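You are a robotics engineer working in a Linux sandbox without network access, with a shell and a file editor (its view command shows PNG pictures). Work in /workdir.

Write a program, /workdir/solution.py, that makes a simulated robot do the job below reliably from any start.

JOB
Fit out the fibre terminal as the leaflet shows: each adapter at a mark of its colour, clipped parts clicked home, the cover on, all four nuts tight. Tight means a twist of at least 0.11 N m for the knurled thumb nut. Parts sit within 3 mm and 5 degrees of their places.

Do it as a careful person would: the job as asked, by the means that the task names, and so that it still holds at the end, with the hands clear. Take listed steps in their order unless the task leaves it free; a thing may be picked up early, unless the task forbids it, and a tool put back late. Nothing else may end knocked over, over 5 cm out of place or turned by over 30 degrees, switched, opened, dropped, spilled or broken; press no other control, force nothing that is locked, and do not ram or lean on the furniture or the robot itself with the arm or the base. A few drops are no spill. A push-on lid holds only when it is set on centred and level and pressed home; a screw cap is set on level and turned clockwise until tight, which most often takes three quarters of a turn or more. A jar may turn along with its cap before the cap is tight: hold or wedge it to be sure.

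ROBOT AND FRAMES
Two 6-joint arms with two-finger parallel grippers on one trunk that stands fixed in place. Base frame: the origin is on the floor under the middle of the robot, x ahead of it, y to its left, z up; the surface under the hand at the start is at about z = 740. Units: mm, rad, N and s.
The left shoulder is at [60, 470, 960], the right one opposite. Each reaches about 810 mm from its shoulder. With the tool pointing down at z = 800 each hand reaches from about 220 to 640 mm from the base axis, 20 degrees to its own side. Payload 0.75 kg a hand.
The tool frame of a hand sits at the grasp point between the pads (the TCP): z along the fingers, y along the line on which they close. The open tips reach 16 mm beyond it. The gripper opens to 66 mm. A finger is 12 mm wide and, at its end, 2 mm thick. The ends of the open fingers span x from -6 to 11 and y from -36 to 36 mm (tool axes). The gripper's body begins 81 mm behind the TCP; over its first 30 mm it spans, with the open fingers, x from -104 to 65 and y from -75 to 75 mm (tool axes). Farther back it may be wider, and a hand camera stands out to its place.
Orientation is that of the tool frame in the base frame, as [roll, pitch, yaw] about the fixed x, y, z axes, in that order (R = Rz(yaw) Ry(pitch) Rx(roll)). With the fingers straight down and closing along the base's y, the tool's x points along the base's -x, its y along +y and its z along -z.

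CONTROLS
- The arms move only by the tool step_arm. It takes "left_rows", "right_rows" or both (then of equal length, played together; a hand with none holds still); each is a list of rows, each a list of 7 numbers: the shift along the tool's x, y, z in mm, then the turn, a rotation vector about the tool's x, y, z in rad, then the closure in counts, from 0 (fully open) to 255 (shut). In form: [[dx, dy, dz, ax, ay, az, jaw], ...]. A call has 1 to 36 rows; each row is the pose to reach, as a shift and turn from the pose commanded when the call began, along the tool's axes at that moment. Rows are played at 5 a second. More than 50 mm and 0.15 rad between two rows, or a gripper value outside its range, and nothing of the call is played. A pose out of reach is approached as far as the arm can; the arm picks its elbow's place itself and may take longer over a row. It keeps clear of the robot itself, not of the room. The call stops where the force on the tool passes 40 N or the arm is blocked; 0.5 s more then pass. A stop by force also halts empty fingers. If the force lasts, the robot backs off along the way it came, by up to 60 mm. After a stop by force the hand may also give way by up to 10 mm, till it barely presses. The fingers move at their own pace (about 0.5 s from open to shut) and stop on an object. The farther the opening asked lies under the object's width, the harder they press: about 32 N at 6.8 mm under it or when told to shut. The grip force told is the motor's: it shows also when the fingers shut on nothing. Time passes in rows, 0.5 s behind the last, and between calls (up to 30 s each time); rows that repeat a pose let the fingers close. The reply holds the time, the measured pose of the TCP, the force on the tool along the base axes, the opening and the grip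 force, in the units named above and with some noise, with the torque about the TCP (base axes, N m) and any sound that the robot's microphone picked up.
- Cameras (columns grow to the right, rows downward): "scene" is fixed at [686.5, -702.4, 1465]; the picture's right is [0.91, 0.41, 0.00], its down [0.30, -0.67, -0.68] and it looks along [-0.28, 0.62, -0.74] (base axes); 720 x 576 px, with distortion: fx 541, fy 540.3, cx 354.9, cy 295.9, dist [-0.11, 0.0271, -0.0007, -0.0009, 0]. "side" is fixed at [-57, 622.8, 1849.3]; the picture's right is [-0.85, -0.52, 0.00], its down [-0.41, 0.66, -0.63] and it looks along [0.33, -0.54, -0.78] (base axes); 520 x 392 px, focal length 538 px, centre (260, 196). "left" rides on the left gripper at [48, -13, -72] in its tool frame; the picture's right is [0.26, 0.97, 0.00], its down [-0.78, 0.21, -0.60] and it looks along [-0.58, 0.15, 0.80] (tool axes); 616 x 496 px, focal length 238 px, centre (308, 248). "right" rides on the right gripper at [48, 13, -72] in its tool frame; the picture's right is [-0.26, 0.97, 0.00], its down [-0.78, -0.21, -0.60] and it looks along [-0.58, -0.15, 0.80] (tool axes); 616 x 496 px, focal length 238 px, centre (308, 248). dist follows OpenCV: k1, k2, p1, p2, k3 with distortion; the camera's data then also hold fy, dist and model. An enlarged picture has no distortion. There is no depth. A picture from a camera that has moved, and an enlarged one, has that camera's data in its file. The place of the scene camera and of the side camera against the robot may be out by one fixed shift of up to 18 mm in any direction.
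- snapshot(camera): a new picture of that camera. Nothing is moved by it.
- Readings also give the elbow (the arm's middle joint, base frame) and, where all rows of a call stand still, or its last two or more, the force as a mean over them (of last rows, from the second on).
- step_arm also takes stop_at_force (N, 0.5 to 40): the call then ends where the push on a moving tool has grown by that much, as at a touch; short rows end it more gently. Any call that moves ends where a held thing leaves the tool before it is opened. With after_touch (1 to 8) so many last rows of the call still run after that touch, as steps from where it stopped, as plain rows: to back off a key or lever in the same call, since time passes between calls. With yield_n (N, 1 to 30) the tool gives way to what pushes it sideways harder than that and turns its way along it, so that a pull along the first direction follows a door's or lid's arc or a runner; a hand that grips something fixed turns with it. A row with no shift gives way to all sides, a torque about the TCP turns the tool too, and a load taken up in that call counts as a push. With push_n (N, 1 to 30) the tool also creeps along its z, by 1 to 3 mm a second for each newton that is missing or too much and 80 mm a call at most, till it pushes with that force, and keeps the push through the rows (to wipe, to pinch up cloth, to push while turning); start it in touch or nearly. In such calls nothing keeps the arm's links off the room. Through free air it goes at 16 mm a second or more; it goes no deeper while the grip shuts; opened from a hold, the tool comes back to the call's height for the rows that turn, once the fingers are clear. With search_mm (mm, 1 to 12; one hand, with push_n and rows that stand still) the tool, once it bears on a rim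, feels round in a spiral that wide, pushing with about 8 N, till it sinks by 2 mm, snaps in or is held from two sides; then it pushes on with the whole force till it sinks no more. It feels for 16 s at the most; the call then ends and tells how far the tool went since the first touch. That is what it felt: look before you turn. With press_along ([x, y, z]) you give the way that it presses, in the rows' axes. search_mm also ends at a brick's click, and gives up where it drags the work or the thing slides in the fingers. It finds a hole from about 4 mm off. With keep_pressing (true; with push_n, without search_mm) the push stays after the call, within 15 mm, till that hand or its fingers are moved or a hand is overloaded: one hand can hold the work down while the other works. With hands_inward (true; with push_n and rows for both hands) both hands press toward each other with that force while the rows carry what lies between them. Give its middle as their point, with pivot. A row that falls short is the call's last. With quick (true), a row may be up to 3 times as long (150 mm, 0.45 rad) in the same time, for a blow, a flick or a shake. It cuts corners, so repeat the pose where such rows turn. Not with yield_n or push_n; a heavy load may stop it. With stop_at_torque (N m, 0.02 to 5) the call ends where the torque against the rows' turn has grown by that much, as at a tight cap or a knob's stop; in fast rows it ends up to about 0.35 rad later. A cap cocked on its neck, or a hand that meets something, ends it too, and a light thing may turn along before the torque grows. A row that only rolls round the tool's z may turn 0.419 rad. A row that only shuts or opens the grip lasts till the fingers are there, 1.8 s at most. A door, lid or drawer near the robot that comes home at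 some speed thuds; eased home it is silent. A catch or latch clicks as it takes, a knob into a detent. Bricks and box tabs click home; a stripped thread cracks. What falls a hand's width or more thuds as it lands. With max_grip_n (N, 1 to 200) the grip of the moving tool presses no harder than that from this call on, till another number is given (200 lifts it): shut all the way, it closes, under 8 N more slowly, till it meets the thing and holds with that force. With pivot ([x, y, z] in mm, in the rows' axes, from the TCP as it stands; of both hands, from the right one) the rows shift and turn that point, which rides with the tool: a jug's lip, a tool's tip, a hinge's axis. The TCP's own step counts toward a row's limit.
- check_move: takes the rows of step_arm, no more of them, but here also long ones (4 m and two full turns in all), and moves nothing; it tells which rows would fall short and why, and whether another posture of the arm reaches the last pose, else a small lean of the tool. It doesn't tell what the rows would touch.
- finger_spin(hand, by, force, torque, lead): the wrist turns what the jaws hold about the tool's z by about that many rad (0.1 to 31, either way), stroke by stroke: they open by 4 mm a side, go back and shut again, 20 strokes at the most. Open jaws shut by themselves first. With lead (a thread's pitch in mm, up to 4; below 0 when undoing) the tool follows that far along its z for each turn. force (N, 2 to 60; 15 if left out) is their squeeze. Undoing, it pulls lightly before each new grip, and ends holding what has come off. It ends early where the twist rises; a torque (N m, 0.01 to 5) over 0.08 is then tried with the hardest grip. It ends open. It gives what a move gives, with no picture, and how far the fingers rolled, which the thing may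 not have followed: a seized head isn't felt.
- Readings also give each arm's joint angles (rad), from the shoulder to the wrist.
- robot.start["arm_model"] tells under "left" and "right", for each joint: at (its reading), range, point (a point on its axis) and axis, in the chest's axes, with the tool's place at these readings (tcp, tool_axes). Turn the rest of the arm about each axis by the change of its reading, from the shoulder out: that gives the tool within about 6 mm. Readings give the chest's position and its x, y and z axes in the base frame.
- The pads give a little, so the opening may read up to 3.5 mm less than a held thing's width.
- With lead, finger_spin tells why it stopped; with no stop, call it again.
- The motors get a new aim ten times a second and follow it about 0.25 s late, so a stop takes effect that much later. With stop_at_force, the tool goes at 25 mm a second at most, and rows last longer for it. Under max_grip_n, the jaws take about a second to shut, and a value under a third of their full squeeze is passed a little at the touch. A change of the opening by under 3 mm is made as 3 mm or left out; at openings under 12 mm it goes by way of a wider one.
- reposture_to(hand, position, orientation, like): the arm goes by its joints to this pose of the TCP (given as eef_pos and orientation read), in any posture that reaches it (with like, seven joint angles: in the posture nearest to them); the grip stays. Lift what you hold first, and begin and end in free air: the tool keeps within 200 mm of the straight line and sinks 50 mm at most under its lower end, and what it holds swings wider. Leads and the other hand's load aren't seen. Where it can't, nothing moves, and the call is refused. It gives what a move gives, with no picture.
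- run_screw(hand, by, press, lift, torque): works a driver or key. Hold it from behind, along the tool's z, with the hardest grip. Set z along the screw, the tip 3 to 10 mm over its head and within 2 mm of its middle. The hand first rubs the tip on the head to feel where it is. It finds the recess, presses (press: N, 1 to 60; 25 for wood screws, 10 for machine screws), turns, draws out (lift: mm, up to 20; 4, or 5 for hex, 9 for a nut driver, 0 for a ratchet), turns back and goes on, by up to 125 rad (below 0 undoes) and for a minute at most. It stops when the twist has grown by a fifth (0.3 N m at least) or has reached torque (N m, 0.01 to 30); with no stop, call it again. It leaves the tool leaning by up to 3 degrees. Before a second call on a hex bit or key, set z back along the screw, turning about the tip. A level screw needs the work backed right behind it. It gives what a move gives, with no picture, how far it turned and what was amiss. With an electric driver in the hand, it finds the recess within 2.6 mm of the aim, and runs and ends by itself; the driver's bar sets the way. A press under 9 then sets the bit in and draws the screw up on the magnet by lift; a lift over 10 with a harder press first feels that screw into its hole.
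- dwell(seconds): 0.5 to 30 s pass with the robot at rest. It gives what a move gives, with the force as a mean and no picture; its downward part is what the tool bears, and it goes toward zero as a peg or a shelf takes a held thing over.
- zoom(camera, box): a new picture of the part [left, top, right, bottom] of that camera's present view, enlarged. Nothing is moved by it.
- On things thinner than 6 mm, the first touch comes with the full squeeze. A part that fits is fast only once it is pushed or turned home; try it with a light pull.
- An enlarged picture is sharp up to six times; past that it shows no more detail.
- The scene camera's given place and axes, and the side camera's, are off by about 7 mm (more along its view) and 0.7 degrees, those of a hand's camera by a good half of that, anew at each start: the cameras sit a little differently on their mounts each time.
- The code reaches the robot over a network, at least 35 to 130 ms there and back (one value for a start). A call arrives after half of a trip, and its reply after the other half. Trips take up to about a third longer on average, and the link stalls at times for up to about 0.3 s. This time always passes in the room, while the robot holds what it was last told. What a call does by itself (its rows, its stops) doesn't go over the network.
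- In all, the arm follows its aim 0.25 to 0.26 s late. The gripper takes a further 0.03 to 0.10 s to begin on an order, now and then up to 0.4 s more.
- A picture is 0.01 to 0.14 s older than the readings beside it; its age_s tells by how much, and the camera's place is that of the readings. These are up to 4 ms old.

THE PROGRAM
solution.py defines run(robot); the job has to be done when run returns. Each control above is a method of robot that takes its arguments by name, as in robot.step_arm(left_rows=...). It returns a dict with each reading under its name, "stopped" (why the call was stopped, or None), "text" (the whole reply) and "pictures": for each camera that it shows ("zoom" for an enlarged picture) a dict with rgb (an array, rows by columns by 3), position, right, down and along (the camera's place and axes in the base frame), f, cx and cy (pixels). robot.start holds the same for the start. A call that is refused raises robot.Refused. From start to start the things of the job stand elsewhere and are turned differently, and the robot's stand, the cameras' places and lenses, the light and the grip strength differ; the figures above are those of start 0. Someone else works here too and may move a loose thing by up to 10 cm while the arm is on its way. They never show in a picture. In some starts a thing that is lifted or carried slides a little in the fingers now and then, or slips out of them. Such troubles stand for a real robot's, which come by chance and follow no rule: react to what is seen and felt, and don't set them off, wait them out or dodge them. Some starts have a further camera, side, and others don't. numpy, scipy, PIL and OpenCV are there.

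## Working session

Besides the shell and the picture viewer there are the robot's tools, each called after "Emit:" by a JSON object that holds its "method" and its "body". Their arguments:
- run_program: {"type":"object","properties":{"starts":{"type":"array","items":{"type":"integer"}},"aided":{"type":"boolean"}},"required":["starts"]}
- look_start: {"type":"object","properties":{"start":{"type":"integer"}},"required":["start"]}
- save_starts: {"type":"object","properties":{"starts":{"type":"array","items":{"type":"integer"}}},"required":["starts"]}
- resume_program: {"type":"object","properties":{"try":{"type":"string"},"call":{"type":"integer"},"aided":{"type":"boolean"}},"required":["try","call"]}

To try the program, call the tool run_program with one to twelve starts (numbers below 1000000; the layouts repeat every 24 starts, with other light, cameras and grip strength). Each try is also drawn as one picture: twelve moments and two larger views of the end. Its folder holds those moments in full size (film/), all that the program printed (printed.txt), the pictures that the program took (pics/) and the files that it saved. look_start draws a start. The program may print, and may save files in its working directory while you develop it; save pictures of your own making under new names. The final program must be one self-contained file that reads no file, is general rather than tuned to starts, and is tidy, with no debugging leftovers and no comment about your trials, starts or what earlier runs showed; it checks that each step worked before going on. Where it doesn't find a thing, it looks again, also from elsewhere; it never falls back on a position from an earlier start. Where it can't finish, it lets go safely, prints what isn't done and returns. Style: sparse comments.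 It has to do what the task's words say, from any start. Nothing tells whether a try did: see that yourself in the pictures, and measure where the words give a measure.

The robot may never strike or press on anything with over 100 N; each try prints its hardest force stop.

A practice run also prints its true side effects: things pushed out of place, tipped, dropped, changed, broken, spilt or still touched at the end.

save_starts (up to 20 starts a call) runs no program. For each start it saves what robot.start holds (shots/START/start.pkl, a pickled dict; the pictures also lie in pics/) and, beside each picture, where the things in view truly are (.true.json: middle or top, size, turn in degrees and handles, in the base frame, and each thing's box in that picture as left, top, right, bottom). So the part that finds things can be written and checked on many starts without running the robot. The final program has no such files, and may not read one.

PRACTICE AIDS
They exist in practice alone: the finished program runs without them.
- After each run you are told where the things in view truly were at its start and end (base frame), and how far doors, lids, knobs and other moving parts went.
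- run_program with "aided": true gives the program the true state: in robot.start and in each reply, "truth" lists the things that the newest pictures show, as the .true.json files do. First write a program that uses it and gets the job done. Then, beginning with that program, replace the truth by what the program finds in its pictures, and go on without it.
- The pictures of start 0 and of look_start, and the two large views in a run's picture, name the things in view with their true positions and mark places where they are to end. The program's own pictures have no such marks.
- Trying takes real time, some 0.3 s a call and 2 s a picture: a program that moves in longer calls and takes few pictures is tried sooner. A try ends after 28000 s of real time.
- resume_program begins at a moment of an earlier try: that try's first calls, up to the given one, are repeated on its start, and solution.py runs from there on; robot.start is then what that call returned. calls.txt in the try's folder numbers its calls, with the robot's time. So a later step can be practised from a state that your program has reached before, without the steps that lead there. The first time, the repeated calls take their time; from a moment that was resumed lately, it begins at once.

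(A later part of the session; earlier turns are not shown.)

```bash
cd /workdir && cat src/a_geom.py src/b_shape.py src/c_models.py
```

```text
"""Fits out the fibre terminal in the leaflet's order, guided by edge models of its parts in the hand cameras."""
from itertools import product

import cv2
import numpy as np
from scipy.spatial.transform import Rotation

PI = np.pi
X, Y, Z = np.eye(3)
norm = np.linalg.norm
inv = np.linalg.inv
rad = np.radians


def rot(v):
    return cv2.Rodrigues(np.asarray(v, float))[0]


def rotvec(R):
    return Rotation.from_matrix(R).as_rotvec()


def pose(p=(0, 0, 0), R=None):
    T = np.eye(4)
    T[:3, 3] = p
    if R is not None:
        T[:3, :3] = R
    return T


def flat(x, y, z=0.0, yaw=0.0):
    return pose((x, y, z), rot(Z * yaw))


def turned(axis, angle):
    return pose(R=rot(np.asarray(axis) * angle))


def apply(T, P):
    return np.asarray(P, float) @ T[:3, :3].T + T[:3, 3]


def nudge(T, d):
    """T shifted and turned by the six numbers d, along its own axes."""
    return T @ pose(d[:3], rot(d[3:]))


def gap(A, B):
    """The six numbers that nudge A into B."""
    D = inv(A) @ B
    return np.r_[D[:3, 3], rotvec(D[:3, :3])]


def shifted(T, d):
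    return pose(T[:3, 3] + d, T[:3, :3])


def wrap(a, period=2 * PI):
    return (a + period / 2) % period - period / 2


def heading(v):
    return np.arctan2(v[1], v[0])


def unit(v):
    v = np.asarray(v, float)
    return v / np.maximum(norm(v, axis=-1, keepdims=True), 1e-9)


def angle_between(a, b):
    return float(np.arccos(np.clip(unit(a) @ unit(b), -1, 1)))


# ---------------------------------------------------------------- shapes

WHITE, MAT, BLUE, GREEN, YELLOW, RED, ORANGE, BLACK, SLATE, STEEL, HOLE, GLASS, FINGER, MARK, UNKNOWN = range(15)
ALBEDO = np.array([(205, 200, 185), (125, 125, 125), (55, 90, 165), (55, 130, 65), (215, 180, 45), (165, 50, 45),
                   (215, 110, 50), (42, 42, 44), (68, 68, 70), (140, 140, 140), (35, 33, 30), (125, 135, 138),
                   (25, 25, 25), (60, 110, 115), (150, 150, 145)], np.float32)
HUES = (BLUE, GREEN, YELLOW, RED, ORANGE)
VIVID, VAGUE = np.isin(np.arange(15), HUES), np.isin(np.arange(15), (STEEL, GLASS))


class Shape:
    """Boxes (x0, x1, y0, y1, z0, z1, material) and upright cylinders (x, y, radius, z0, z1, material)."""

    def __init__(self, boxes=(), cyls=()):
        b = np.array(boxes, float).reshape(-1, 7)
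        self.lo, self.hi = np.minimum(b[:, 0:6:2], b[:, 1:6:2]), np.maximum(b[:, 0:6:2], b[:, 1:6:2])
        self.cyl = np.array(cyls, float).reshape(-1, 6)
        self.material = np.r_[b[:, 6], self.cyl[:, 5]].astype(int)
        c = self.cyl
        lo = np.vstack([self.lo, np.c_[c[:, :2] - c[:, 2:3], c[:, 3]]]).min(0)
        hi = np.vstack([self.hi, np.c_[c[:, :2] + c[:, 2:3], c[:, 4]]]).max(0)
        self.centre, self.size = (lo + hi) / 2, hi - lo
        self.corners = np.array([[x, y, z] for x in (lo[0], hi[0]) for y in (lo[1], hi[1]) for z in (lo[2], hi[2])])

    def cast(self, eye, rays):
        """Where rays from the eye first hit: ray parameter, surface normal and material."""
        n = len(rays)
        rows = np.arange(n)
        rays = np.where(np.abs(rays) < 1e-7, 1e-7, rays)
        best, normal, material = np.full(n, np.inf), np.zeros((n, 3)), np.full(n, UNKNOWN)
        if len(self.lo):
            near, far = [], []
            for k in range(3):
                a, b = (self.lo[:, k] - eye[k]) / rays[:, k:k + 1], (self.hi[:, k] - eye[k]) / rays[:, k:k + 1]
                near.append(np.minimum(a, b))
                far.append(np.maximum(a, b))
            t = np.maximum(np.maximum(near[0], near[1]), near[2])
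            t[(t > np.minimum(np.minimum(far[0], far[1]), far[2])) | (t < 0)] = np.inf
            i = t.argmin(1)
            best, material = t[rows, i], self.material[i]
            axis = np.argmax([m[rows, i] for m in near], 0)
            normal[rows, axis] = -np.sign(rays[rows, axis])
        if len(self.cyl):
            c = self.cyl
            o = eye[:2] - c[:, :2]
            a = (rays[:, :2] ** 2).sum(1)[:, None]
            b = rays[:, :2] @ o.T
            disc = b * b - a * ((o * o).sum(1) - c[:, 2] ** 2)
            root = np.sqrt(np.maximum(disc, 0))
            z0, z1 = (c[:, 3] - eye[2]) / rays[:, 2:], (c[:, 4] - eye[2]) / rays[:, 2:]
            side, cap = (-b - root) / a, np.minimum(z0, z1)
            t = np.maximum(side, cap)
            t[(disc < 0) | (t > np.minimum((-b + root) / a, np.maximum(z0, z1))) | (t < 0)] = np.inf
            i = t.argmin(1)
            hit = t[rows, i] < best
            i, r = i[hit], rows[hit]
            best[hit], material[hit] = t[r, i], self.material[len(self.lo) + i]
            radial = np.c_[(o[i] + rays[hit, :2] * best[hit, None]) / c[i, 2:3], np.zeros(len(i))]
            normal[hit] = np.where((cap[r, i] > side[r, i])[:, None], -np.sign(rays[hit, 2:]) * Z, radial)
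        return best, normal, np.where(np.isfinite(best), material, UNKNOWN)

    def outline(self, eye, spacing):
        """Points on the edges that face the eye, their tangents, and the solid that each lies on."""
        points, tangents, owner = [], [], []

        def along(length):
            count = int(round(length / spacing))
            return (np.arange(count) + 0.5) / max(count, 1)

        for i, (lo, hi) in enumerate(zip(self.lo, self.hi)):
            for k in range(3):
                s = along(hi[k] - lo[k]) if hi[k] - lo[k] > 0.9 else ()
                a, b = (k + 1) % 3, (k + 2) % 3
                for pa, seen_a in ((lo[a], eye[a] < lo[a]), (hi[a], eye[a] > hi[a])):
                    for pb, seen_b in ((lo[b], eye[b] < lo[b]), (hi[b], eye[b] > hi[b])):
                        decal = (hi[a] - lo[a] < 0.1 and not seen_a) or (hi[b] - lo[b] < 0.1 and not seen_b)
                        if len(s) and (seen_a or seen_b) and not decal:
                            p = np.empty((len(s), 3))
                            p[:, k], p[:, a], p[:, b] = lo[k] + s * (hi[k] - lo[k]), pa, pb
                            points.append(p)
                            tangents.append(np.tile(np.eye(3)[k], (len(s), 1)))
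                            owner += [i] * len(s)
        for i, (x, y, r, z0, z1, _) in enumerate(self.cyl, len(self.lo)):
            a = along(2 * PI * r) * 2 * PI
            for z in (z0, z1) if z1 - z0 > 0.1 else (z1 if eye[2] > z1 else z0,):
                points.append(np.c_[x + r * np.cos(a), y + r * np.sin(a), np.full(len(a), z)])
                tangents.append(np.c_[-np.sin(a), np.cos(a), np.zeros(len(a))])
                owner += [i] * len(a)
            away = np.hypot(eye[0] - x, eye[1] - y)
            s = along(z1 - z0)
            for side in (-1, 1) if away > 1.5 * r and z1 - z0 > 0.9 else ():
                a = np.arctan2(eye[1] - y, eye[0] - x) + side * np.arccos(r / away)
                points.append(np.c_[np.full(len(s), x + r * np.cos(a)), np.full(len(s), y + r * np.sin(a)),
                                    z0 + s * (z1 - z0)])
                tangents.append(np.tile(Z, (len(s), 1)))
                owner += [i] * len(s)
        return np.vstack(points), np.vstack(tangents), np.array(owner, int)


def cast_all(things, eye, rays):
    best, normal, material = np.full(len(rays), np.inf), np.zeros((len(rays), 3)), np.full(len(rays), UNKNOWN)
    dirs = unit(rays)
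    for shape, T in things:
        to = apply(T, shape.centre) - eye
        near = np.flatnonzero(to @ to - (dirs @ to) ** 2 < shape.size @ shape.size / 4 + 1)
        if len(near):
            t, n, m = shape.cast(apply(inv(T), eye), rays[near] @ T[:3, :3])
            hit = t < best[near]
            i = near[hit]
            best[i], normal[i], material[i] = t[hit], n[hit] @ T[:3, :3].T, m[hit]
    return best, normal, material


# ---------------------------------------------------------------- the terminal's parts, origins in the middle of their feet

SLOTS = [29 * (k - 2.5) for k in range(6)]
NOTCHES, POSTS, PINS = (-72, -42), (-70, -26), (1, 87)
CLAMP_STUDS, COVER_STUDS = (-83, -31), (-111, 111)
MARK_Y = -53.5


def both(rows, axis=0):
    """Boxes together with their mirror images."""
    return rows + [r[:2 * axis] + (-r[2 * axis], -r[2 * axis + 1]) + r[2 * axis + 2:] for r in rows]


def painted(rows, material):
    return [r + (material,) for r in rows]


def shell_shape():
    boxes = both([(97, 100, -68, 68, 0, 22), (100, 111, -7.5, 7.5, 0, 20)])
    boxes += [(-100, 100, -68, 68, 0, 4), (-100, 100, 65, 68, 0, 7.1), (-100, 100, -68, -59, 0, 11.3),
              (-100, -79.85, 65, 68, 0, 22), (-64.15, -49.85, 65, 68, 0, 22), (-34.15, 100, 65, 68, 0, 22),
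              (-91, -23, 31, 45, 0, 12), (14.8, 77.2, -38.2, -36.15, 0, 9.8), (14.8, 77.2, -21.85, -19.8, 0, 9.8),
              (14.8, 16.85, -38.2, -19.8, 0, 9.8), (75.15, 77.2, -38.2, -19.8, 0, 9.8)]
    for a, b in zip([None] + SLOTS, SLOTS + [None]):
        for half, y0, y1, top in ((6.85, -68, -65.85, 22), (6.85, -61.15, -59, 22), (10.75, -65.85, -61.15, 19)):
            boxes.append((-100 if a is None else a + half, 100 if b is None else b - half, y0, y1, 0, top))
    marks = [(x - 6, x + 6, MARK_Y - 4, MARK_Y + 4, 4, 4.05, MARK) for x in SLOTS]
    white = ([(x, 0, 7.5, 0, 35) for x in COVER_STUDS] + [(x, -10, 5, 0, 15.5) for x in POSTS]
             + [(x, -10, 3.35, 18.25, 18.3) for x in POSTS] + [(x, 20, 6, 0, 15.65) for x in PINS]
             + [(x, 20, 2.45, 15.65, 25.65) for x in PINS])
    steel = [(x, 0, 2.5, 35, 47.3) for x in COVER_STUDS] + [(x, 38, 2.5, 12, 25.9) for x in CLAMP_STUDS]
    return Shape(painted(boxes, WHITE) + marks, painted(white, WHITE) + painted(steel, STEEL))


def adapter_shape(colour):
    ports = both(both([(0.75, 5.45, 12.5, 13.65, 2.45, 7.6, WHITE)]), 1)
    return Shape([(-6.45, 6.45, -13.45, 13.45, 0, 10, colour), (-10.45, 10.45, -1.5, 1.5, 0, 10, colour)] + ports)


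def deck_shape():
    frame = both([(2.85, 35.15, 12.15, 14.15, 0, 8.4), (5.7, 32.3, 11.3, 12.2, 0, 3.9)], 1)
    frame += [(x, x + 2, -14.15, 14.15, 0, 8.4) for x in (2.85, 33.15)]
    boxes = [(-49.9, 49.9, -26.9, 26.9, 0, 3.6)] + both([(-49.9, 49.9, 24, 26.9, 0, 10.45)], 1) + both(frame)
    return Shape(painted(boxes, SLATE), [(x, 0, 2.85, 3.6, 3.65, STEEL) for x in (-43, 43)])


def cover_shape():
    handle = [(-32, 32, -8, 8, 18, 31.6), (-30.5, 30.5, -6.5, 6.5, 33.3, 33.35)]
    return Shape(painted(handle + both([(99.1, 120, -9, 9, 12.7, 18)]), WHITE),
                 [(x, 0, 3.1, 18, 18.05, HOLE) for x in COVER_STUDS])


HERE = np.eye(4)
SHELL, DECK, COVER = shell_shape(), deck_shape(), cover_shape()
SPOOL = Shape(cyls=[(0, 0, 19.4, 14.4, 16.8, YELLOW), (0, 0, 15.65, 0, 14.4, YELLOW), (0, 0, 5.2, 16.8, 16.85, HOLE)])
NUT = Shape(cyls=[(0, 0, 9.25, 3.8, 13.7, BLACK), (0, 0, 6.2, 0, 3.8, BLACK), (0, 0, 2.8, 13.7, 13.75, HOLE)])
CLAMP = Shape([(-33.8, 33.8, -6.85, 6.85, 0, 7.6, RED)], [(x, 0, 3.05, 7.6, 7.65, HOLE) for x in (-26, 26)])
GROMMET = Shape(painted(both([(-10.45, 10.45, 2.5, 5.45, 0, 15)], 1) + [(-7.3, 7.3, -2.5, 2.5, 1.2, 15)], BLACK))
HOLDER = Shape(painted([(-13, 13, -11, 11, 0, 10.6)]
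                       + [(-13, 13, y - 0.8, y + 0.8, 10.6, 14.7) for y in np.arange(-3, 4) * 3.4], ORANGE))
SPLITTER = Shape([(-27.9, 27.9, -5.9, 5.9, 0, 14.2, STEEL)]
                 + both([(24, 28, -6, 6, 0.7, 13.5, SLATE)]))
```

```bash
cd /workdir && cat src/d_fit.py src/e_chain.py src/f_arm.py
```

```text
# ---------------------------------------------------------------- edge fitting

class View:
    """A picture with its lens; points are given in the camera's frame."""

    def __init__(self, picture):
        self.rgb = np.ascontiguousarray(picture["rgb"][..., :3])
        self.f = float(picture["f"])
        self.c = np.array([picture["cx"], picture["cy"]], float) - 0.5
        self.size = np.array(self.rgb.shape[1::-1])
        self.log = cv2.GaussianBlur(np.log(self.rgb.astype(np.float32) + 12), (0, 0), 0.8)
        self.blind = np.zeros(self.rgb.shape[:2], bool)
        self.slopes = {}

    def slope(self, blur):
        """The gradients of the picture blurred by about so many pixels."""
        blur = 1.15 ** round(np.log(blur) / np.log(1.15))
        if blur not in self.slopes:
            soft = cv2.GaussianBlur(self.log, (0, 0), blur)
            self.slopes[blur] = [cv2.Sobel(soft, cv2.CV_32F, *k, scale=blur / 4) * ~self.blind[..., None]
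                                 for k in ((1, 0), (0, 1))]
        return self.slopes[blur]

    def project(self, P):
        return P[..., :2] / np.maximum(P[..., 2:], 1.0) * self.f + self.c

    def rays(self, uv):
        uv = np.asarray(uv, float)
        return np.concatenate([(uv - self.c) / self.f, np.ones(uv.shape[:-1] + (1,))], -1)

    def shows(self, uv, margin=2):
        inside = ((uv >= margin) & (uv < self.size - 1 - margin)).all(-1)
        i = np.clip(np.round(uv), 0, self.size - 1).astype(int)
        return inside & ~self.blind[i[..., 1], i[..., 0]]

    def sample(self, uv):
        return cv2.remap(self.log, uv.astype(np.float32), None, cv2.INTER_LINEAR, borderMode=cv2.BORDER_REPLICATE)


class Edges:
    """The edges of some things (shape, pose) that a view should show when their common frame stands at T.

    Other things hide them or lie behind them; floor is the table's pose in that frame."""

    def __init__(self, view, things, T, others=(), floor=None, up=Z, pixels=5.0):
        self.view = view
        eye, R = inv(T)[:3, 3], T[:3, :3]
        P, D, owner = [], [], []
        for k, (shape, at) in enumerate(things):
            depth = max(apply(T @ at, shape.centre)[2], 90)
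            p, d, o = shape.outline(apply(inv(at), eye), max(pixels * depth / view.f, 0.35))
            P.append(apply(at, p))
            D.append(d @ at[:3, :3].T)
            owner.append(o + 1000 * k)
        P, D, owner = np.vstack(P), np.vstack(D), np.concatenate(owner)
        C = apply(T, P)
        uv = view.project(C)
        along = (view.project(apply(T, P + 0.1 * D)) - uv) * C[:, 2:] / view.f / 0.1
        keep = (C[:, 2] > 20) & view.shows(uv) & (norm(along, axis=1) > 0.3)
        every = list(things) + list(others)
        keep[keep] = (1 - cast_all(every, eye, P[keep] - eye)[0]) * C[keep, 2] < 0.4
        P, D, C, uv, owner, along = P[keep], D[keep], C[keep], uv[keep], owner[keep], unit(along[keep])
        normal = np.c_[-along[:, 1], along[:, 0]]
        step = np.maximum(0.3 * view.f / C[:, 2:], 0.9)
        sides = []
        for sign in (-1, 1):
            rays = view.rays(uv + sign * step * normal) @ R
            t, n, m = cast_all(every, eye, rays)
            if floor is not None:
                on = ~np.isfinite(t)
                t[on] = (floor[:3, 3] - eye) @ floor[:3, 2] / (rays[on] @ floor[:3, 2])
                n[on], m[on] = floor[:3, 2], MAT
            sides.append((np.minimum(t, 1e4), n, m, np.log(ALBEDO[m] * (0.72 + 0.28 * (n @ up))[:, None] + 12)))
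        (t0, n0, m0, c0), (t1, n1, m1, c1) = sides
        folded, stepped = (n0 * n1).sum(1) < 0.6, np.abs(t0 - t1) > 2.5 + 3 * step[:, 0] * C[:, 2] / view.f
        keep = ((m0 != m1) | folded | stepped) & (m0 != FINGER) & (m1 != FINGER)
        change = c1 - c0
        change -= 0.85 * change.mean(1, keepdims=True) * ((m0 != m1) & (VIVID[m0] | VIVID[m1]))[:, None]
        self.sure = ((m0 != m1) & ~VAGUE[m0] & ~VAGUE[m1] & (norm(change, axis=1) > 0.45))[keep]
        self.P, self.D, self.owner, self.change = P[keep], D[keep], owner[keep], change[keep]
        self.weight = np.where(self.sure, 1.0, 0.5)

    def geometry(self, T):
        """Pixels, normals in the picture, and how the pixels move along these with a nudge of T."""
        v, R = self.view, T[:3, :3]
        C = apply(T, self.P)
        uv = v.project(C)
        along = unit(v.project(C + 0.1 * self.D @ R.T) - uv)
        n = np.c_[-along[:, 1], along[:, 0]]
        g = (np.c_[n, -(n * C[:, :2]).sum(1) / C[:, 2]] * v.f / C[:, 2:]) @ R
        return uv, n, np.c_[g, np.cross(self.P, g)], v.f / C[:, 2]

    def strength(self, step):
        """How well steps of colour (points, offsets, 3) agree with the expected ones, 0 to 1."""
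        want = np.where(norm(self.change, axis=1, keepdims=True) > 0.05, unit(self.change), 0)
        signed, size = (step * want[:, None]).sum(-1), norm(step, axis=-1)
        g = np.where(self.sure[:, None], np.maximum(signed, 0), 0.7 * size + 0.3 * signed)
        return g / (g + np.where(self.sure, 0.10, 0.06)[:, None])

    def search(self, T, reach):
        """Candidates for each edge point, as offsets along its normal within reach (mm), with their strengths."""
        uv, n, J, scale = self.geometry(T)
        half = int(np.clip(np.ceil(reach * np.median(scale)), 3, 40))
        offsets = np.arange(-half - 2, half + 3)
        line = uv[:, None] + offsets[None, :, None] * n[:, None]
        across = np.c_[n[:, 1], -n[:, 0]][:, None] * 1.3
        colour = (self.view.sample(line) + self.view.sample(line + across) + self.view.sample(line - across)) / 3
        s = self.strength(colour[:, 2:] - colour[:, :-2])
        mid, before, after = s[:, 1:-1], s[:, :-2], s[:, 2:]
        peak = np.where((mid >= before) & (mid > after) & (mid > 0.2) & self.view.shows(line[:, 2:-2], 1), mid, 0)
        fine = offsets[2:-2] + np.clip(0.5 * (before - after) / np.minimum(before - 2 * mid + after, -1e-6), -0.5, 0.5)
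        top = np.argsort(-peak, 1)[:, :4]
        return np.take_along_axis(fine, top, 1), np.take_along_axis(peak, top, 1), J, scale


class Fit:
    def __init__(self, T, support=0.0, count=0, info=None):
        self.T, self.support, self.count = T, support, count
        self.info = np.zeros((6, 6)) if info is None else info


def spread(shift, turn):
    """The information matrix of a pose that is known to so many mm and degrees."""
    return np.diag(1 / np.r_[np.broadcast_to(shift, 3), rad(np.broadcast_to(turn, 3))] ** 2)


def refine(edges, T, prior, info, reaches=(2.0, 0.8)):
    """Pulls the edges onto the pictures' own, against a prior pose with that information."""
    edges = [e for e in edges if len(e.P) > 3]
    if not edges:
        return Fit(T)
    weight = np.concatenate([e.weight for e in edges])
    share = 1 / (1 + len(weight) / 60)
    for reach in reaches:
        offset, power, J, scale = (np.concatenate(part) for part in zip(*(e.search(T, reach) for e in edges)))
        noise = np.hypot(0.35, 0.1 * scale)
        d, off_prior, rows = np.zeros(6), gap(prior, T), np.arange(len(J))
        for width in np.geomspace(0.6 * reach, 0.2 * reach, 7):
            miss = offset - (J @ d)[:, None]
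            belief = power ** 2 * np.exp(-0.5 * (miss / np.maximum(width * scale, 1.5 * noise)[:, None]) ** 2)
            best = belief.argmax(1)
            w = weight * belief[rows, best] / (belief[rows, best] + 0.15) / noise ** 2 * share
            H = J.T @ (J * w[:, None])
            d = d + np.linalg.solve(H + info, J.T @ (w * miss[rows, best]) - info @ (off_prior + d))
        T = nudge(T, d)
    met = (power * np.exp(-0.5 * ((offset - (J @ d)[:, None]) / (2 * noise[:, None])) ** 2)).max(1)
    fit = Fit(T, float(np.minimum(met / 0.5, 1) @ weight / weight.sum()), len(weight), H)
    fit.met, fit.miss, fit.edges = met, miss[rows, best], edges
    return fit


def scan(edges, poses, blur):
    """How well the edges agree with their picture, blurred by so many pixels, at each of many poses."""
    view = edges.view
    pick = np.linspace(0, len(edges.P) - 1, min(len(edges.P), 260)).astype(int)
    P, D = edges.P[pick], edges.D[pick]
    sure, weight, change = edges.sure[pick], edges.weight[pick], edges.change[pick]
    want = np.where(norm(change, axis=1, keepdims=True) > 0.05, unit(change), 0).astype(np.float32)
    gx, gy = view.slope(blur)
    scores = []
    for k in range(0, len(poses), 1500):
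        Ts = np.asarray(poses[k:k + 1500], np.float32)
        Rt = Ts[:, :3, :3].transpose(0, 2, 1)
        C = P.astype(np.float32) @ Rt + Ts[:, None, :3, 3]
        uv = view.project(C).astype(np.float32)
        t = D.astype(np.float32) @ Rt
        t = t[..., :2] - C[..., :2] / C[..., 2:] * t[..., 2:]
        t /= norm(t, axis=-1, keepdims=True) + 1e-6
        step = (cv2.remap(gy, uv, None, cv2.INTER_LINEAR) * t[..., :1]
                - cv2.remap(gx, uv, None, cv2.INTER_LINEAR) * t[..., 1:])
        signed = np.einsum("pnk,nk->pn", step, want)
        g = np.where(sure, np.maximum(signed, 0), 0.7 * np.sqrt(np.einsum("pnk,pnk->pn", step, step)) + 0.3 * signed)
        scores.append((g / (g + np.where(sure, 0.15, 0.08))) @ weight / weight.sum())
    return np.concatenate(scores)


def hunt(edges_at, T, middle, stages, count=1200):
    """Random search round T in stages of spreads (mm, degrees, share of the distance) and blur (mm)."""
    rng = np.random.default_rng(0)
    for shift, turn, depth, blur in stages:
        edges = edges_at(T)
        if len(edges.P) < 8:
            break
        sight = middle - inv(T)[:3, 3]
        for share in (1.0, 0.5):
            R = Rotation.from_rotvec(rng.normal(size=(count, 3)) * rad(turn) * share).as_matrix()
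            moves = np.tile(HERE, (count + 1, 1, 1))
            moves[1:, :3, :3] = R
            moves[1:, :3, 3] = middle - R @ middle + share * (rng.normal(size=(count, 3)) * shift
                                                             + rng.normal(size=(count, 1)) * depth * sight)
            T = (T @ moves)[scan(edges, T @ moves, max(blur * edges.view.f / norm(sight), 0.8)).argmax()]
    return T


# ---------------------------------------------------------------- kinematics

JOINTS = [0, 1, 3, 4, 5, 6]
TOOL_AT_ZERO = np.array([[0., 0, 1], [0, 1, 0], [-1, 0, 0]])
DOWN = np.diag([-1., 1, -1])


def about(axis, angle):
    """Rotation matrices about x, y or z (0, 1, 2) for an array of angles."""
    angle = np.asarray(angle, float)
    i, j = (axis + 1) % 3, (axis + 2) % 3
    R = np.zeros(angle.shape + (3, 3))
    R[..., axis, axis] = 1
    R[..., i, i] = R[..., j, j] = np.cos(angle)
    R[..., j, i] = np.sin(angle)
    R[..., i, j] = -R[..., j, i]
    return R


class Chain:
    """Waist, shoulder, elbow and a spherical wrist, measured from the robot's arm model."""

    def __init__(self, model, height):
        P, at = np.array(model["point"])[JOINTS], np.array(model["at"])[JOINTS]
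        axes, tcp = np.array(model["axis"])[JOINTS], np.array(model["tcp"])
        self.sign = np.sign([axes[0, 2], 1, 1, axes[3] @ (P[4] - P[2]), 1, axes[5] @ (tcp - P[4])])
        at = at * self.sign
        self.shoulder = P[1] + Z * height
        upper = P[2] - P[1]
        self.upper, self.fore, self.hand = norm(upper), norm(P[4] - P[2]), norm(tcp - P[4])
        self.crook = np.arctan2(upper @ rot(Z * at[0])[:, 0], upper[2]) - at[1]

    def frames(self, q):
        """The tool's pose, and a point on each joint's axis with that axis."""
        waist = about(2, q[0])
        fore = waist @ about(1, q[1] + q[2] - PI / 2)
        rolled = fore @ about(0, q[3])
        hand = rolled @ about(1, q[4]) @ about(0, q[5])
        elbow = self.shoulder + waist @ about(1, q[1] + self.crook)[:, 2] * self.upper
        wrist = elbow + fore[:, 0] * self.fore
        points = np.array([self.shoulder, self.shoulder, elbow, wrist, wrist, wrist])
        axes = np.array([Z, waist[:, 1], waist[:, 1], fore[:, 0], rolled[:, 1], hand[:, 0]])
        return pose(wrist + hand[:, 0] * self.hand, hand @ TOOL_AT_ZERO), points, axes

    def fk(self, q):
        return self.frames(q)[0]

    def jacobian(self, q, at=None):
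        T, points, axes = self.frames(q)
        return np.vstack([np.cross(axes, (T[:3, 3] if at is None else at) - points).T, axes.T])

    def ik(self, T):
        """Joint angles for one pose or a stack of them, elbow up; beyond reach the elbow is straight."""
        R = T[..., :3, :3]
        d = T[..., :3, 3] - R[..., 2] * self.hand - self.shoulder
        waist, out, up = np.arctan2(d[..., 1], d[..., 0]), np.hypot(d[..., 0], d[..., 1]), d[..., 2]
        a, b = self.upper, self.fore
        bend = np.arccos(np.clip((out ** 2 + up ** 2 - a * a - b * b) / (2 * a * b), -1, 1))
        lean = np.arctan2(out, up) - np.arctan2(b * np.sin(bend), a + b * np.cos(bend))
        M = np.swapaxes(about(2, waist) @ about(1, lean + bend - PI / 2), -1, -2) @ R @ TOOL_AT_ZERO.T
        return np.stack([waist, lean - self.crook, bend + self.crook, np.arctan2(M[..., 1, 0], -M[..., 2, 0]),
                         np.arccos(np.clip(M[..., 0, 0], -1, 1)), np.arctan2(M[..., 0, 1], M[..., 0, 2])], -1)


# ---------------------------------------------------------------- arms

STIFFNESS = np.array([43, 265, 227, 10, 37, 10.4]) * 1e3  # N mm / rad
TIP, OPEN, PAD_X = 16.3, 66.0, 3.3
TABLE = 740.0


def finger(opening, side, levels, margin=0.0):
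    """Corners of a finger's tapering cross-section at some heights along the tool's z."""
    rows = []
    for z in levels:
        back = TIP - z
        xs = (-1.6 - 0.362 * back - margin, 8.3 + 0.2 * back + margin)
        ys = (0.1 + 0.102 * back - margin, 1.4 + 0.435 * back + margin)
        rows += [(x, side * (opening / 2 + y), z + margin) for x in xs for y in ys]
    return np.array(rows)


def hand_hull():
    """Points on the shut fingers, and on the rest of the hand: rail, camera and the bulge opposite it."""
    fingers = []
    for z in (TIP, 14, 11, 7, 2, -4, -11, -19, -28, -38, -50):
        for side in (-1, 1):
            a, b, c, d = finger(0, side, (z,))
            fingers += [p + (q - p) * s for p, q in ((a, c), (b, d)) for s in np.linspace(0, 1, 4)]
    body = [(x, y, -81) for x in (-28, -14, 0, 14, 28) for y in range(-75, 76, 15)]
    lens = ((38, -60), (49, -60), (60, -60), (64, -72), (68, -85), (68, -100))
    bulge = ((-42, -81), (-57, -81), (-72, -81), (-88, -81), (-104, -81), (-104, -100), (-104, -125))
    body += [(x, y, z) for x, z in lens for y in range(-26, 27, 13)]
    body += [(x, y, z) for x, z in bulge for y in range(-32, 33, 16)]
    body += [(x, y, z) for x in (-35, 0, 35) for y in (-35, 0, 35) for z in (-115, -150, -200)]
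    return np.array(fingers), np.array(body, float)


FINGERS, BODY = hand_hull()


class Trouble(Exception):
    """A step did not work out; the caller looks again and tries anew."""


class Arm:
    """One soft arm. Poses are true ones: its motors' angles plus the offsets found by calibration."""

    def __init__(self, robot, name):
        self.robot, self.name = robot, name
        self.chain = Chain(robot.start["arm_model"][name], robot.start["chest position"][2])
        self.offset, self.trim = np.zeros(6), np.zeros(6)
        self.jaw, self.load, self.sightings = 0, 0.0, []
        self.take(robot.start)
        picture = robot.start["pictures"][name]
        self.focal, self.frame = picture["f"], np.array(picture["rgb"].shape[1::-1])
        self.told_mount = inv(self.chain.fk(self.motors)) @ camera_pose(picture)
        self.mount = self.told_mount
        self.aim, self.aim_known = self.motors + self.droop(), False

    def take(self, reply):
        get = lambda key: np.array(reply[self.name + "_" + key])
        tick = rad(0.1)
        q = np.round(get("joint angles")[JOINTS] * self.chain.sign / tick) * tick
        T, weight = self.chain.fk(q), np.repeat([1 / 0.08, 1 / 0.0009], 3)
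        R = Rotation.from_euler("xyz", get("orientation")).as_matrix()
        miss = np.r_[get("eef_pos") - T[:3, 3], rotvec(R @ T[:3, :3].T)] * weight
        J = self.chain.jacobian(q) * weight[:, None]
        self.motors = q + np.linalg.solve(J.T @ J + np.eye(6) / 0.0005 ** 2, J.T @ miss)
        self.force, self.torque = get("contact_force"), get("torque")
        self.opening, self.text = float(get("opening")), reply["text"]

    @property
    def q(self):
        return self.motors + self.offset

    @property
    def tool(self):
        return self.chain.fk(self.q)

    def droop(self, q=None):
        """How far the commands have to lead the joints to bear the arm's weight."""
        T, points, axes = self.chain.frames(self.q if q is None else q)
        weights = ((2, (points[1] + points[2]) / 2, 17.0), (3, (points[2] + points[3]) / 2, 3.0),
                   (6, apply(T, (-5, 0, -130)), 5.2), (6, T[:3, 3], self.load))
        torque = np.zeros(6)
        for joints, at, newtons in weights:
            torque[:joints] += (axes * np.cross(at - points, Z * newtons)).sum(1)[:joints]
        return torque / STIFFNESS

    def friction(self, q=None):
        return np.array([5.3, 3 + 520 * abs(self.droop(q)[1]), 6, 2.5, 2.5, 5]) * 1e-3

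    def command(self, q, way=0.0):
        """What to tell the motors so that the joints, moving that way, stop at q."""
        return q - self.offset + self.droop(q) + self.trim + self.friction(q) * way

    def play(self, aims, jaw=None, **options):
        """Sends the motors through these joint angles; returns whether all rows were played."""
        if jaw is not None:
            self.jaw = int(np.clip(round(255 * (1 - jaw / OPEN)), 0, 255))
        if not self.aim_known:
            self.anchor()
        steps = [self.aim]
        for aim in aims:
            last, count = steps[-1], 0
            while True:
                count += 1
                between = [last + (aim - last) * k / count for k in range(count + 1)]
                poses = [self.chain.fk(q) for q in between]
                gaps = np.array([gap(a, b) for a, b in zip(poses, poses[1:])])
                rolling = not (aim - last)[:5].any()
                if norm(gaps[:, :3], axis=1).max() < 48 and norm(gaps[:, 3:], axis=1).max() < (0.4 if rolling else 0.145):
                    break
            steps += between[1:]
        steps = steps[1:]
        while steps:
            origin, count = self.chain.fk(self.aim), 0
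            while count < min(len(steps), 36) and np.abs(steps[count] - self.aim)[[0, 3, 4, 5]].sum() < 2.9:
                count += 1
            rows = [gap(origin, self.chain.fk(q)).tolist() + [self.jaw] for q in steps[:count]]
            reply = self.robot.step_arm(**{self.name + "_rows": rows}, **options)
            self.take(reply)
            if reply["stopped"] or "short" in self.text or "would meet" in self.text:
                self.aim, self.aim_known = self.command(self.q), False
                return False
            self.aim, steps = steps[count - 1], steps[count:]
        return True

    def anchor(self):
        """Makes the commanded pose a known one again, in free air."""
        aim = self.command(self.q)
        T = self.chain.fk(aim)
        self.take(self.robot.reposture_to(
            hand=self.name, position=T[:3, 3].tolist(),
            orientation=Rotation.from_matrix(T[:3, :3]).as_euler("xyz").tolist(),
            like=np.insert(aim * self.chain.sign, 2, 0).tolist()))
        self.aim, self.aim_known = aim, True

    def glide(self, path, jaw=None, rest=True, **options):
        """Follows joint angles, with each joint's friction taken up ahead of the motion and let go at its end."""
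        path = [self.q] + list(path)
        ways = [np.clip((b - a) / 0.002, -1, 1) for a, b in zip(path, path[1:])]
        aims = [self.command(path[0], 0.7 * ways[0])] + [self.command(q, way) for q, way in zip(path[1:], ways)]
        return self.play(aims + ([aims[-1], self.command(path[-1])] if rest else []), jaw, **options)

    def stay(self, rows=1, jaw=None):
        return self.play([self.aim] * rows, jaw)

    def lead(self, force, q=None):
        """The lead of the commands with which the fingertips push with that force."""
        q = self.q if q is None else q
        return self.chain.jacobian(q, apply(self.chain.fk(q), Z * TIP))[:3].T @ force / STIFFNESS

    def line(self, T, step=30.0):
        start = self.tool
        d = gap(start, T)
        count = int(max(norm(d[:3]) / step, norm(d[3:]) / 0.13)) + 1
        return [self.chain.ik(nudge(start, d * k / count)) for k in range(1, count + 1)]

    def slide(self, T, step=30.0, jaw=None, **options):
        return self.glide(self.line(T, step), jaw, **options)

    def settle_over(self, T, points, tolerance, tries):
        """Comes down on T until these points of the tool land over their places; returns the aim that does it."""
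        aim = T
        for attempt in range(tries):
            if not self.glide([self.chain.ik(shifted(aim, Z * h)) for h in (7, 7, 3.5, 0)]):
                raise Trouble("the arm was stopped on its way down")
            miss = apply(self.tool, points) - apply(T, points)
            SAY("   dry", gap(T, self.tool) * [1, 1, 1, 57, 57, 57])
            if norm(miss[:, :2], axis=1).max() < tolerance:
                break
            aim = nudge(aim, (0.9 if attempt == 0 else 0.6) * gap(self.tool, T) * [1, 1, 1, 0, 0, 1])
        return aim


def camera_pose(picture):
    u, _, v = np.linalg.svd(np.c_[picture["right"], picture["down"], picture["along"]])
    return pose(picture["position"], u @ v)


def within_reach(q):
    """Whether joint angles (one set or a stack) keep clear of the limits and of the arm's singular postures."""
    return ((np.abs(q[..., 0]) < 2.0) & (q[..., 1] > -1.3) & (q[..., 1] < 1.19) & (q[..., 2] > 0.62) & (q[..., 2] < 2.75)
            & (np.abs(q[..., 3]) < 1.5) & (q[..., 4] > 0.35) & (q[..., 4] < 2.08) & (np.abs(q[..., 5]) < 2.92))
```

```bash
cd /workdir && cat src/g_eye.py src/h_bench.py
```

```text
# ---------------------------------------------------------------- hand cameras

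class Sight(View):
    """A hand camera's picture, with the fingers masked."""

    def __init__(self, arm, picture):
        super().__init__(picture)
        self.motors = arm.chain.ik(camera_pose(picture) @ inv(arm.told_mount))
        self.opening = arm.opening
        self.place(arm)

    def place(self, arm):
        self.tool = arm.chain.fk(self.motors + arm.offset)
        self.camera = self.tool @ arm.mount
        self.eye = self.camera[:3, 3]
        blind = np.zeros(self.rgb.shape[:2], np.uint8)
        for side in (-1, 1):
            for levels in ((TIP, -45), (-45, -55, -65, -75, -85)):
                C = apply(inv(arm.mount), finger(self.opening, side, levels, 0.5))
                cv2.fillConvexPoly(blind, cv2.convexHull(self.project(C[C[:, 2] > 5]).astype(np.int32)), 1)
        self.blind, self.slopes = cv2.dilate(blind, np.ones((3, 3))) > 0, {}

    def pixels(self, P):
        return self.project(apply(inv(self.camera), P))

    def ground(self, uv, z):
        rays = self.rays(uv) @ self.camera[:3, :3].T
        return self.eye + rays * (z - self.eye[2]) / np.minimum(rays[..., 2:], -1e-3)


def snapshot(arm):
    return Sight(arm, arm.robot.snapshot(camera=arm.name)["pictures"][arm.name])


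def close_up(arm, point, radius):
    """An enlarged picture of a ball round a point, or None where that is out of view."""
    C, size = apply(inv(arm.tool @ arm.mount), point), arm.frame
    middle = C[:2] / max(C[2], 1) * arm.focal + size / 2
    if (middle < 0).any() or (middle > size).any():
        return None
    half = np.clip(radius * arm.focal * norm(C) / C[2] ** 2 / size[1], 1 / 12, 0.5) * size
    middle = np.clip(middle, half, size - half)
    box = np.r_[np.ceil(middle - half), np.floor(middle + half)].astype(int).tolist()
    return Sight(arm, arm.robot.zoom(camera=arm.name, box=box)["pictures"]["zoom"])


def viewpoint(arm, point, distance, R, ahead=0.1):
    """The tool pose with orientation R whose camera sees the point clear of the fingers."""
    return pose(point - R @ (arm.mount[:3, 3] + distance * unit([-ahead, -0.003 * arm.mount[1, 3], 1])), R)


def leaning(yaw, tilt=0.0, towards=0.0):
    """Tool orientation: turned by yaw from the start's, the fingers then swung out of the vertical towards a heading."""
    return rot(np.array([np.sin(towards), -np.cos(towards), 0]) * tilt) @ rot(Z * yaw) @ DOWN


def shell_candidates(view, table):
    """Poses suggested by pale patches of the shell's size."""
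    light = cv2.GaussianBlur(view.rgb.astype(np.float32), (0, 0), 1.2)[..., :2].mean(2)
    grid = np.stack(np.meshgrid(*map(np.arange, view.size)), -1)
    P = view.ground(grid, table + 14)
    bench = (np.abs(P[..., 0] - 430) < 260) & (np.abs(P[..., 1]) < 480) & ~view.blind
    found = []
    for ratio in (1.3, 1.18, 1.45) if bench.sum() > 2000 else ():
        pale = (light > ratio * np.median(light[bench])) & bench
        pale = cv2.morphologyEx(pale.astype(np.uint8), cv2.MORPH_CLOSE, np.ones((5, 5)))
        count, labels = cv2.connectedComponents(cv2.morphologyEx(pale, cv2.MORPH_OPEN, np.ones((9, 9))))
        for k in range(1, count):
            middle, (a, b), turn = cv2.minAreaRect(P[labels == k, :2].astype(np.float32))
            if 160 < max(a, b) < 275 and 100 < min(a, b) < 185:
                W = flat(*middle, table, rad(turn) + (b > a) * PI / 2)
                if all(norm(W[:3, 3] - V[:3, 3]) > 8 for V in found):
                    found += [W, W @ turned(Z, PI)]
    return found


def fit_shell(view, W, things=((SHELL, HERE),), widths=(2.5, 6, 12)):
    """The best fit of the shell round a guess, searching ever wider until one is convincing."""
    edges = lambda T: Edges(view, things, T, floor=HERE)
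    start = inv(view.camera) @ W
    best = Fit(start)
    for width in widths:
        T = hunt(edges, start, SHELL.centre, ((width, 2, 0.025, 2.2),), int(500 * width))
        T = hunt(edges, T, SHELL.centre, ((2, 1.5, 0.02, 1.8), (1.2, 1, 0.01, 1.2)))
        best = max(best, refine([edges(T)], T, T, spread(20, 5), (3, 1.5, 0.8)), key=lambda fit: fit.support)
        if best.support > 0.77:
            break
    return best


class FingerEdges(Edges):
    """The outlines of the fingers' ends, for a tool at T in the camera's frame."""

    def __init__(self, view, T):
        self.view, P, D = view, [], []
        for side in (-1, 1):
            corners = finger(view.opening, side, (TIP, -15))
            ring = cv2.convexHull(view.project(apply(T, corners)).astype(np.float32), returnPoints=False)[:, 0]
            for i, j in zip(ring, np.roll(ring, -1)):
                if min(i, j) < 4 and i ^ j in (1, 2, 4):
                    s = np.linspace(0.1, 0.9, int(norm(corners[j] - corners[i]) / 1.2) + 1)
                    P.append(corners[i] + s[:, None] * (corners[j] - corners[i]))
                    D.append(np.tile(unit(corners[j] - corners[i]), (len(s), 1)))
        self.P, self.D = np.vstack(P), np.vstack(D)
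        self.change, self.weight = -np.ones_like(self.P), np.ones(len(self.P))
        self.sure = self.weight > 0


def fit_fingers(arm, sight):
    """Where the tool lies in its camera's frame."""
    view = View(dict(rgb=sight.rgb, f=sight.f, cx=sight.c[0] + 0.5, cy=sight.c[1] + 0.5))
    view.opening, told = sight.opening, inv(arm.told_mount)
    stages = ((4, 0, 0.05, 2.5), (1.5, 0, 0.02, 1.0), (0.5, 0, 0.01, 0.4))
    T = hunt(lambda T: FingerEdges(view, T), told, Z * TIP, stages)
    return refine([FingerEdges(view, T)], T, told, spread(8, 0.4), (1.5, 0.8, 0.5))


def adjoint(T):
    """Maps a nudge of a frame to the same motion as a nudge of the frame at T in it."""
    R, p = T[:3, :3], T[:3, 3]
    return np.block([[R.T, R.T @ np.cross(p, np.eye(3))], [np.zeros((3, 3)), R.T]])


def calibrate(arms, W):
    """Joint offsets and camera mounts that best explain the arms' sightings of the shell; returns its pose."""
    play = np.diag(np.r_[0.15, 0.15, 0.15, rad([0.12, 0.12, 0.08])] ** 2)
    root = lambda covariance: np.linalg.cholesky(inv(covariance)).T
    rows = []
    for k, arm in enumerate(arms):
        for motors, fit in arm.sightings:
            A = np.eye(6) if motors is None else adjoint(arm.mount @ fit.T)
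            rows.append((k, motors, fit.T, root(inv(fit.info + spread(20, 5)) + A @ play @ A.T)))
    sigma = np.r_[100, 100, 2, 1, np.tile(np.r_[rad([1, 0.5, 0.5, 3, 1, 3]), 4, 4, 6, rad([0.4, 0.4, 0.4])], len(arms))]
    W = flat(W[0, 3], W[1, 3], TABLE, heading(W[:, 0]))

    def misses(x):
        shell, own = W @ flat(*x[:4]), x[4:].reshape(-1, 2, 6)
        to_camera = [inv(nudge(arm.told_mount, d[1])) for arm, d in zip(arms, own)]
        return np.array([L @ gap(T, to_camera[k] if motors is None else
                                 to_camera[k] @ inv(arms[k].chain.fk(motors + own[k, 0])) @ shell)
                         for k, motors, T, L in rows])

    x = np.r_[np.zeros(4), np.ravel([(arm.offset, gap(arm.told_mount, arm.mount)) for arm in arms])]
    for scale in (40, 20, 8, 4, 4):
        miss = misses(x)
        trust = 1 / np.sqrt(1 + (norm(miss, axis=1, keepdims=True) / scale) ** 2)
        J = np.array([((misses(x + d) - miss) * trust).ravel() for d in np.diag(sigma) * 1e-4]).T / 1e-4
        x = x - sigma * np.linalg.solve(J.T @ J + np.eye(len(x)), J.T @ (miss * trust).ravel() + x / sigma)
    for arm, (offset, mount) in zip(arms, x[4:].reshape(-1, 2, 6)):
        arm.offset, arm.mount = offset, nudge(arm.told_mount, mount)
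    return W @ flat(*x[:4]), norm(misses(x), axis=1)


# ---------------------------------------------------------------- the bench

ON_SIDE = [rot(X * PI / 2), rot(-X * PI / 2)]


class Kind:
    """A sort of part: its look, the point where it is pinched, and the axis across which it is held for fitting."""

    def __init__(self, name, shape, count, pinch, across, push, flips=False, bulk=None, weight=0.0, spans=None, ends=0):
        self.name, self.shape, self.count, self.push, self.weight = name, shape, count, push, weight
        self.pinch, self.across, self.round = np.array(pinch, float), across, across is None
        self.flips = flips  # upside down is as good as upright
        self.guided = np.array([(-ends, 0, 0), (ends, 0, 0)], float)
        self.bulk = bulk or shape
        self.spans = np.array(spans or shape.size, float)
        self.radius = norm(self.bulk.size) / 2
        lo, hi = self.bulk.centre - self.bulk.size / 2, self.bulk.centre + self.bulk.size / 2
        grid = np.stack(np.meshgrid(*(np.linspace(a, b, int((b - a) / 14) + 2) for a, b in zip(lo, hi))), -1).reshape(-1, 3)
        if not len(self.bulk.lo):
            grid[:, :2] *= np.minimum(hi[0] / np.maximum(norm(grid[:, :2], axis=1, keepdims=True), 1e-6), 1)
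        self.hull = grid

    def resting(self, R, x, y):
        """The pose on the table with that orientation and the middle over x, y."""
        middle = R @ self.bulk.centre
        return pose((x - middle[0], y - middle[1], TABLE - (self.hull @ R[2]).min()), R)


COVER_BULK = Shape([(-100, 100, -68, 68, 0, 18, GLASS), (-32, 32, -8, 8, 0, 33.4, WHITE), (-120, 120, -9, 9, 0, 18, WHITE)])
shell_kind = Kind("shell", SHELL, 1, (PINS[0], 20, 10), None, 0, weight=1.5, spans=(12, 12, 99))
spool = Kind("spool", SPOOL, 2, (0, 0, 14.5), None, 18)
splitter = Kind("splitter", SPLITTER, 1, (0, 0, 10.5), 1, 22, flips=True, ends=28)
blue_adapter, green_adapter = (Kind(name + " adapter", adapter_shape(colour), 3, (0, 0, 5.3), 1, 22, flips=True)
                               for name, colour in (("blue", BLUE), ("green", GREEN)))
grommet = Kind("grommet", GROMMET, 2, (0, 0, 8), 1, 22)
clamp = Kind("clamp", CLAMP, 1, (0, 0, 5), 1, 8, flips=True, ends=26)
nut = Kind("nut", NUT, 4, (0, 0, 11), None, 4)
deck = Kind("deck", DECK, 1, (0, 0, 5.5), 1, 18, ends=43)
holder = Kind("holder", HOLDER, 2, (0, 0, 12), 1, 22)
cover = Kind("cover", COVER, 1, (0, 0, 25), 1, 10, bulk=COVER_BULK, weight=1.0, spans=(99, 16, 99), ends=111)
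LOOSE = (spool, splitter, blue_adapter, green_adapter, grommet, clamp, nut, deck, holder, cover)


class Part:
    def __init__(self, kind, T):
        self.kind, self.T = kind, T

    @property
    def middle(self):
        return apply(self.T, self.kind.bulk.centre)


class Site:
    """A part's place in the shell; entry is how far above it the part first meets what guides it."""

    def __init__(self, kind, at, entry):
        self.kind, self.at, self.entry, self.done = kind, pose(at), entry, False


def leaflet_steps(colours):
    deck_top = 15.65 + 3.6
    return ([Site(spool, (x, -10, 4), 14.3) for x in POSTS] + [Site(splitter, (46, -29, 4), 5.8)]
            + [Site(kind, (x, -63.5, 11.3), 10.7) for kind, x in zip(colours, SLOTS)]
            + [Site(grommet, (x, 66.5, 7.1), 14.9) for x in NOTCHES] + [Site(clamp, (-57, 38, 12), 14)]
            + [Site(nut, (x, 38, 19.6), 6.4) for x in CLAMP_STUDS] + [Site(deck, (44, 20, 15.65), 10)]
            + [Site(holder, (44 + x, 20, deck_top), 4.8) for x in (-19, 19)] + [Site(cover, (0, 0, 22), 12.6)]
            + [Site(nut, (x, 0, 40), 7.3) for x in COVER_STUDS])


MAP_CORNER, MAP_SIZE = np.array([0.0, -800.0]), (1600, 900)
PLATFORM_X, PLATFORM_TOP = 172, 836


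def cells(P):
    """Columns and rows of points in the 1 mm maps."""
    i = np.clip(np.round(P[..., :2] - MAP_CORNER), 0, np.array(MAP_SIZE[::-1]) - 1).astype(np.int32)
    return i[..., ::-1]


def look_up(chart, P):
    i = cells(P)
    return chart[i[..., 1], i[..., 0]]


def disc(radius):
    return cv2.getStructuringElement(cv2.MORPH_ELLIPSE, (2 * radius + 1,) * 2)


def solids(shape):
    """The corner points of each of a shape's solids."""
    boxes = [np.array([[x, y, z] for x in (a[0], b[0]) for y in (a[1], b[1]) for z in (a[2], b[2])])
             for a, b in zip(shape.lo, shape.hi)]
    ring = np.arange(12) * PI / 6
    return boxes + [np.array([[x + r * np.cos(a), y + r * np.sin(a), z] for a in ring for z in (z0, z1)])
                    for x, y, r, z0, z1, _ in shape.cyl]


class Relief:
    """Heights of all that the hands must keep clear of, and the room left for setting things down."""

    def __init__(self, ground, usable, parts):
        heights = ground.copy()
        blocks = [apply(part.T, P) for part in parts for P in solids(part.kind.bulk)]
        for P in sorted(blocks, key=lambda P: P[:, 2].max()):
            cv2.fillConvexPoly(heights, cv2.convexHull(cells(P).copy()), float(P[:, 2].max()))
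        heights = np.maximum(heights, ground)
        self.fine = cv2.dilate(heights, disc(1))
        self.coarse = cv2.dilate(heights, disc(8)) + 3
        self.room = cv2.distanceTransform((heights < TABLE + 1).astype(np.uint8), cv2.DIST_L2, 3) * usable

    def clearance(self, tools, opening, held=None):
        """The least height of the hand, and of points that it holds, over the relief, for a stack of tool poses."""
        R, p = np.swapaxes(tools[:, :3, :3], 1, 2), tools[:, None, :3, 3]
        apart = np.sign(FINGERS[:, 1:2]) * tools[:, None, :3, 1] * np.reshape(opening, (-1, 1, 1)) / 2
        body = BODY if held is None else np.vstack([BODY, held])
        return np.minimum(*((P[..., 2] - look_up(chart, P)).min(1)
                            for P, chart in ((FINGERS @ R + p + apart, self.fine), (body @ R + p, self.coarse))))
```

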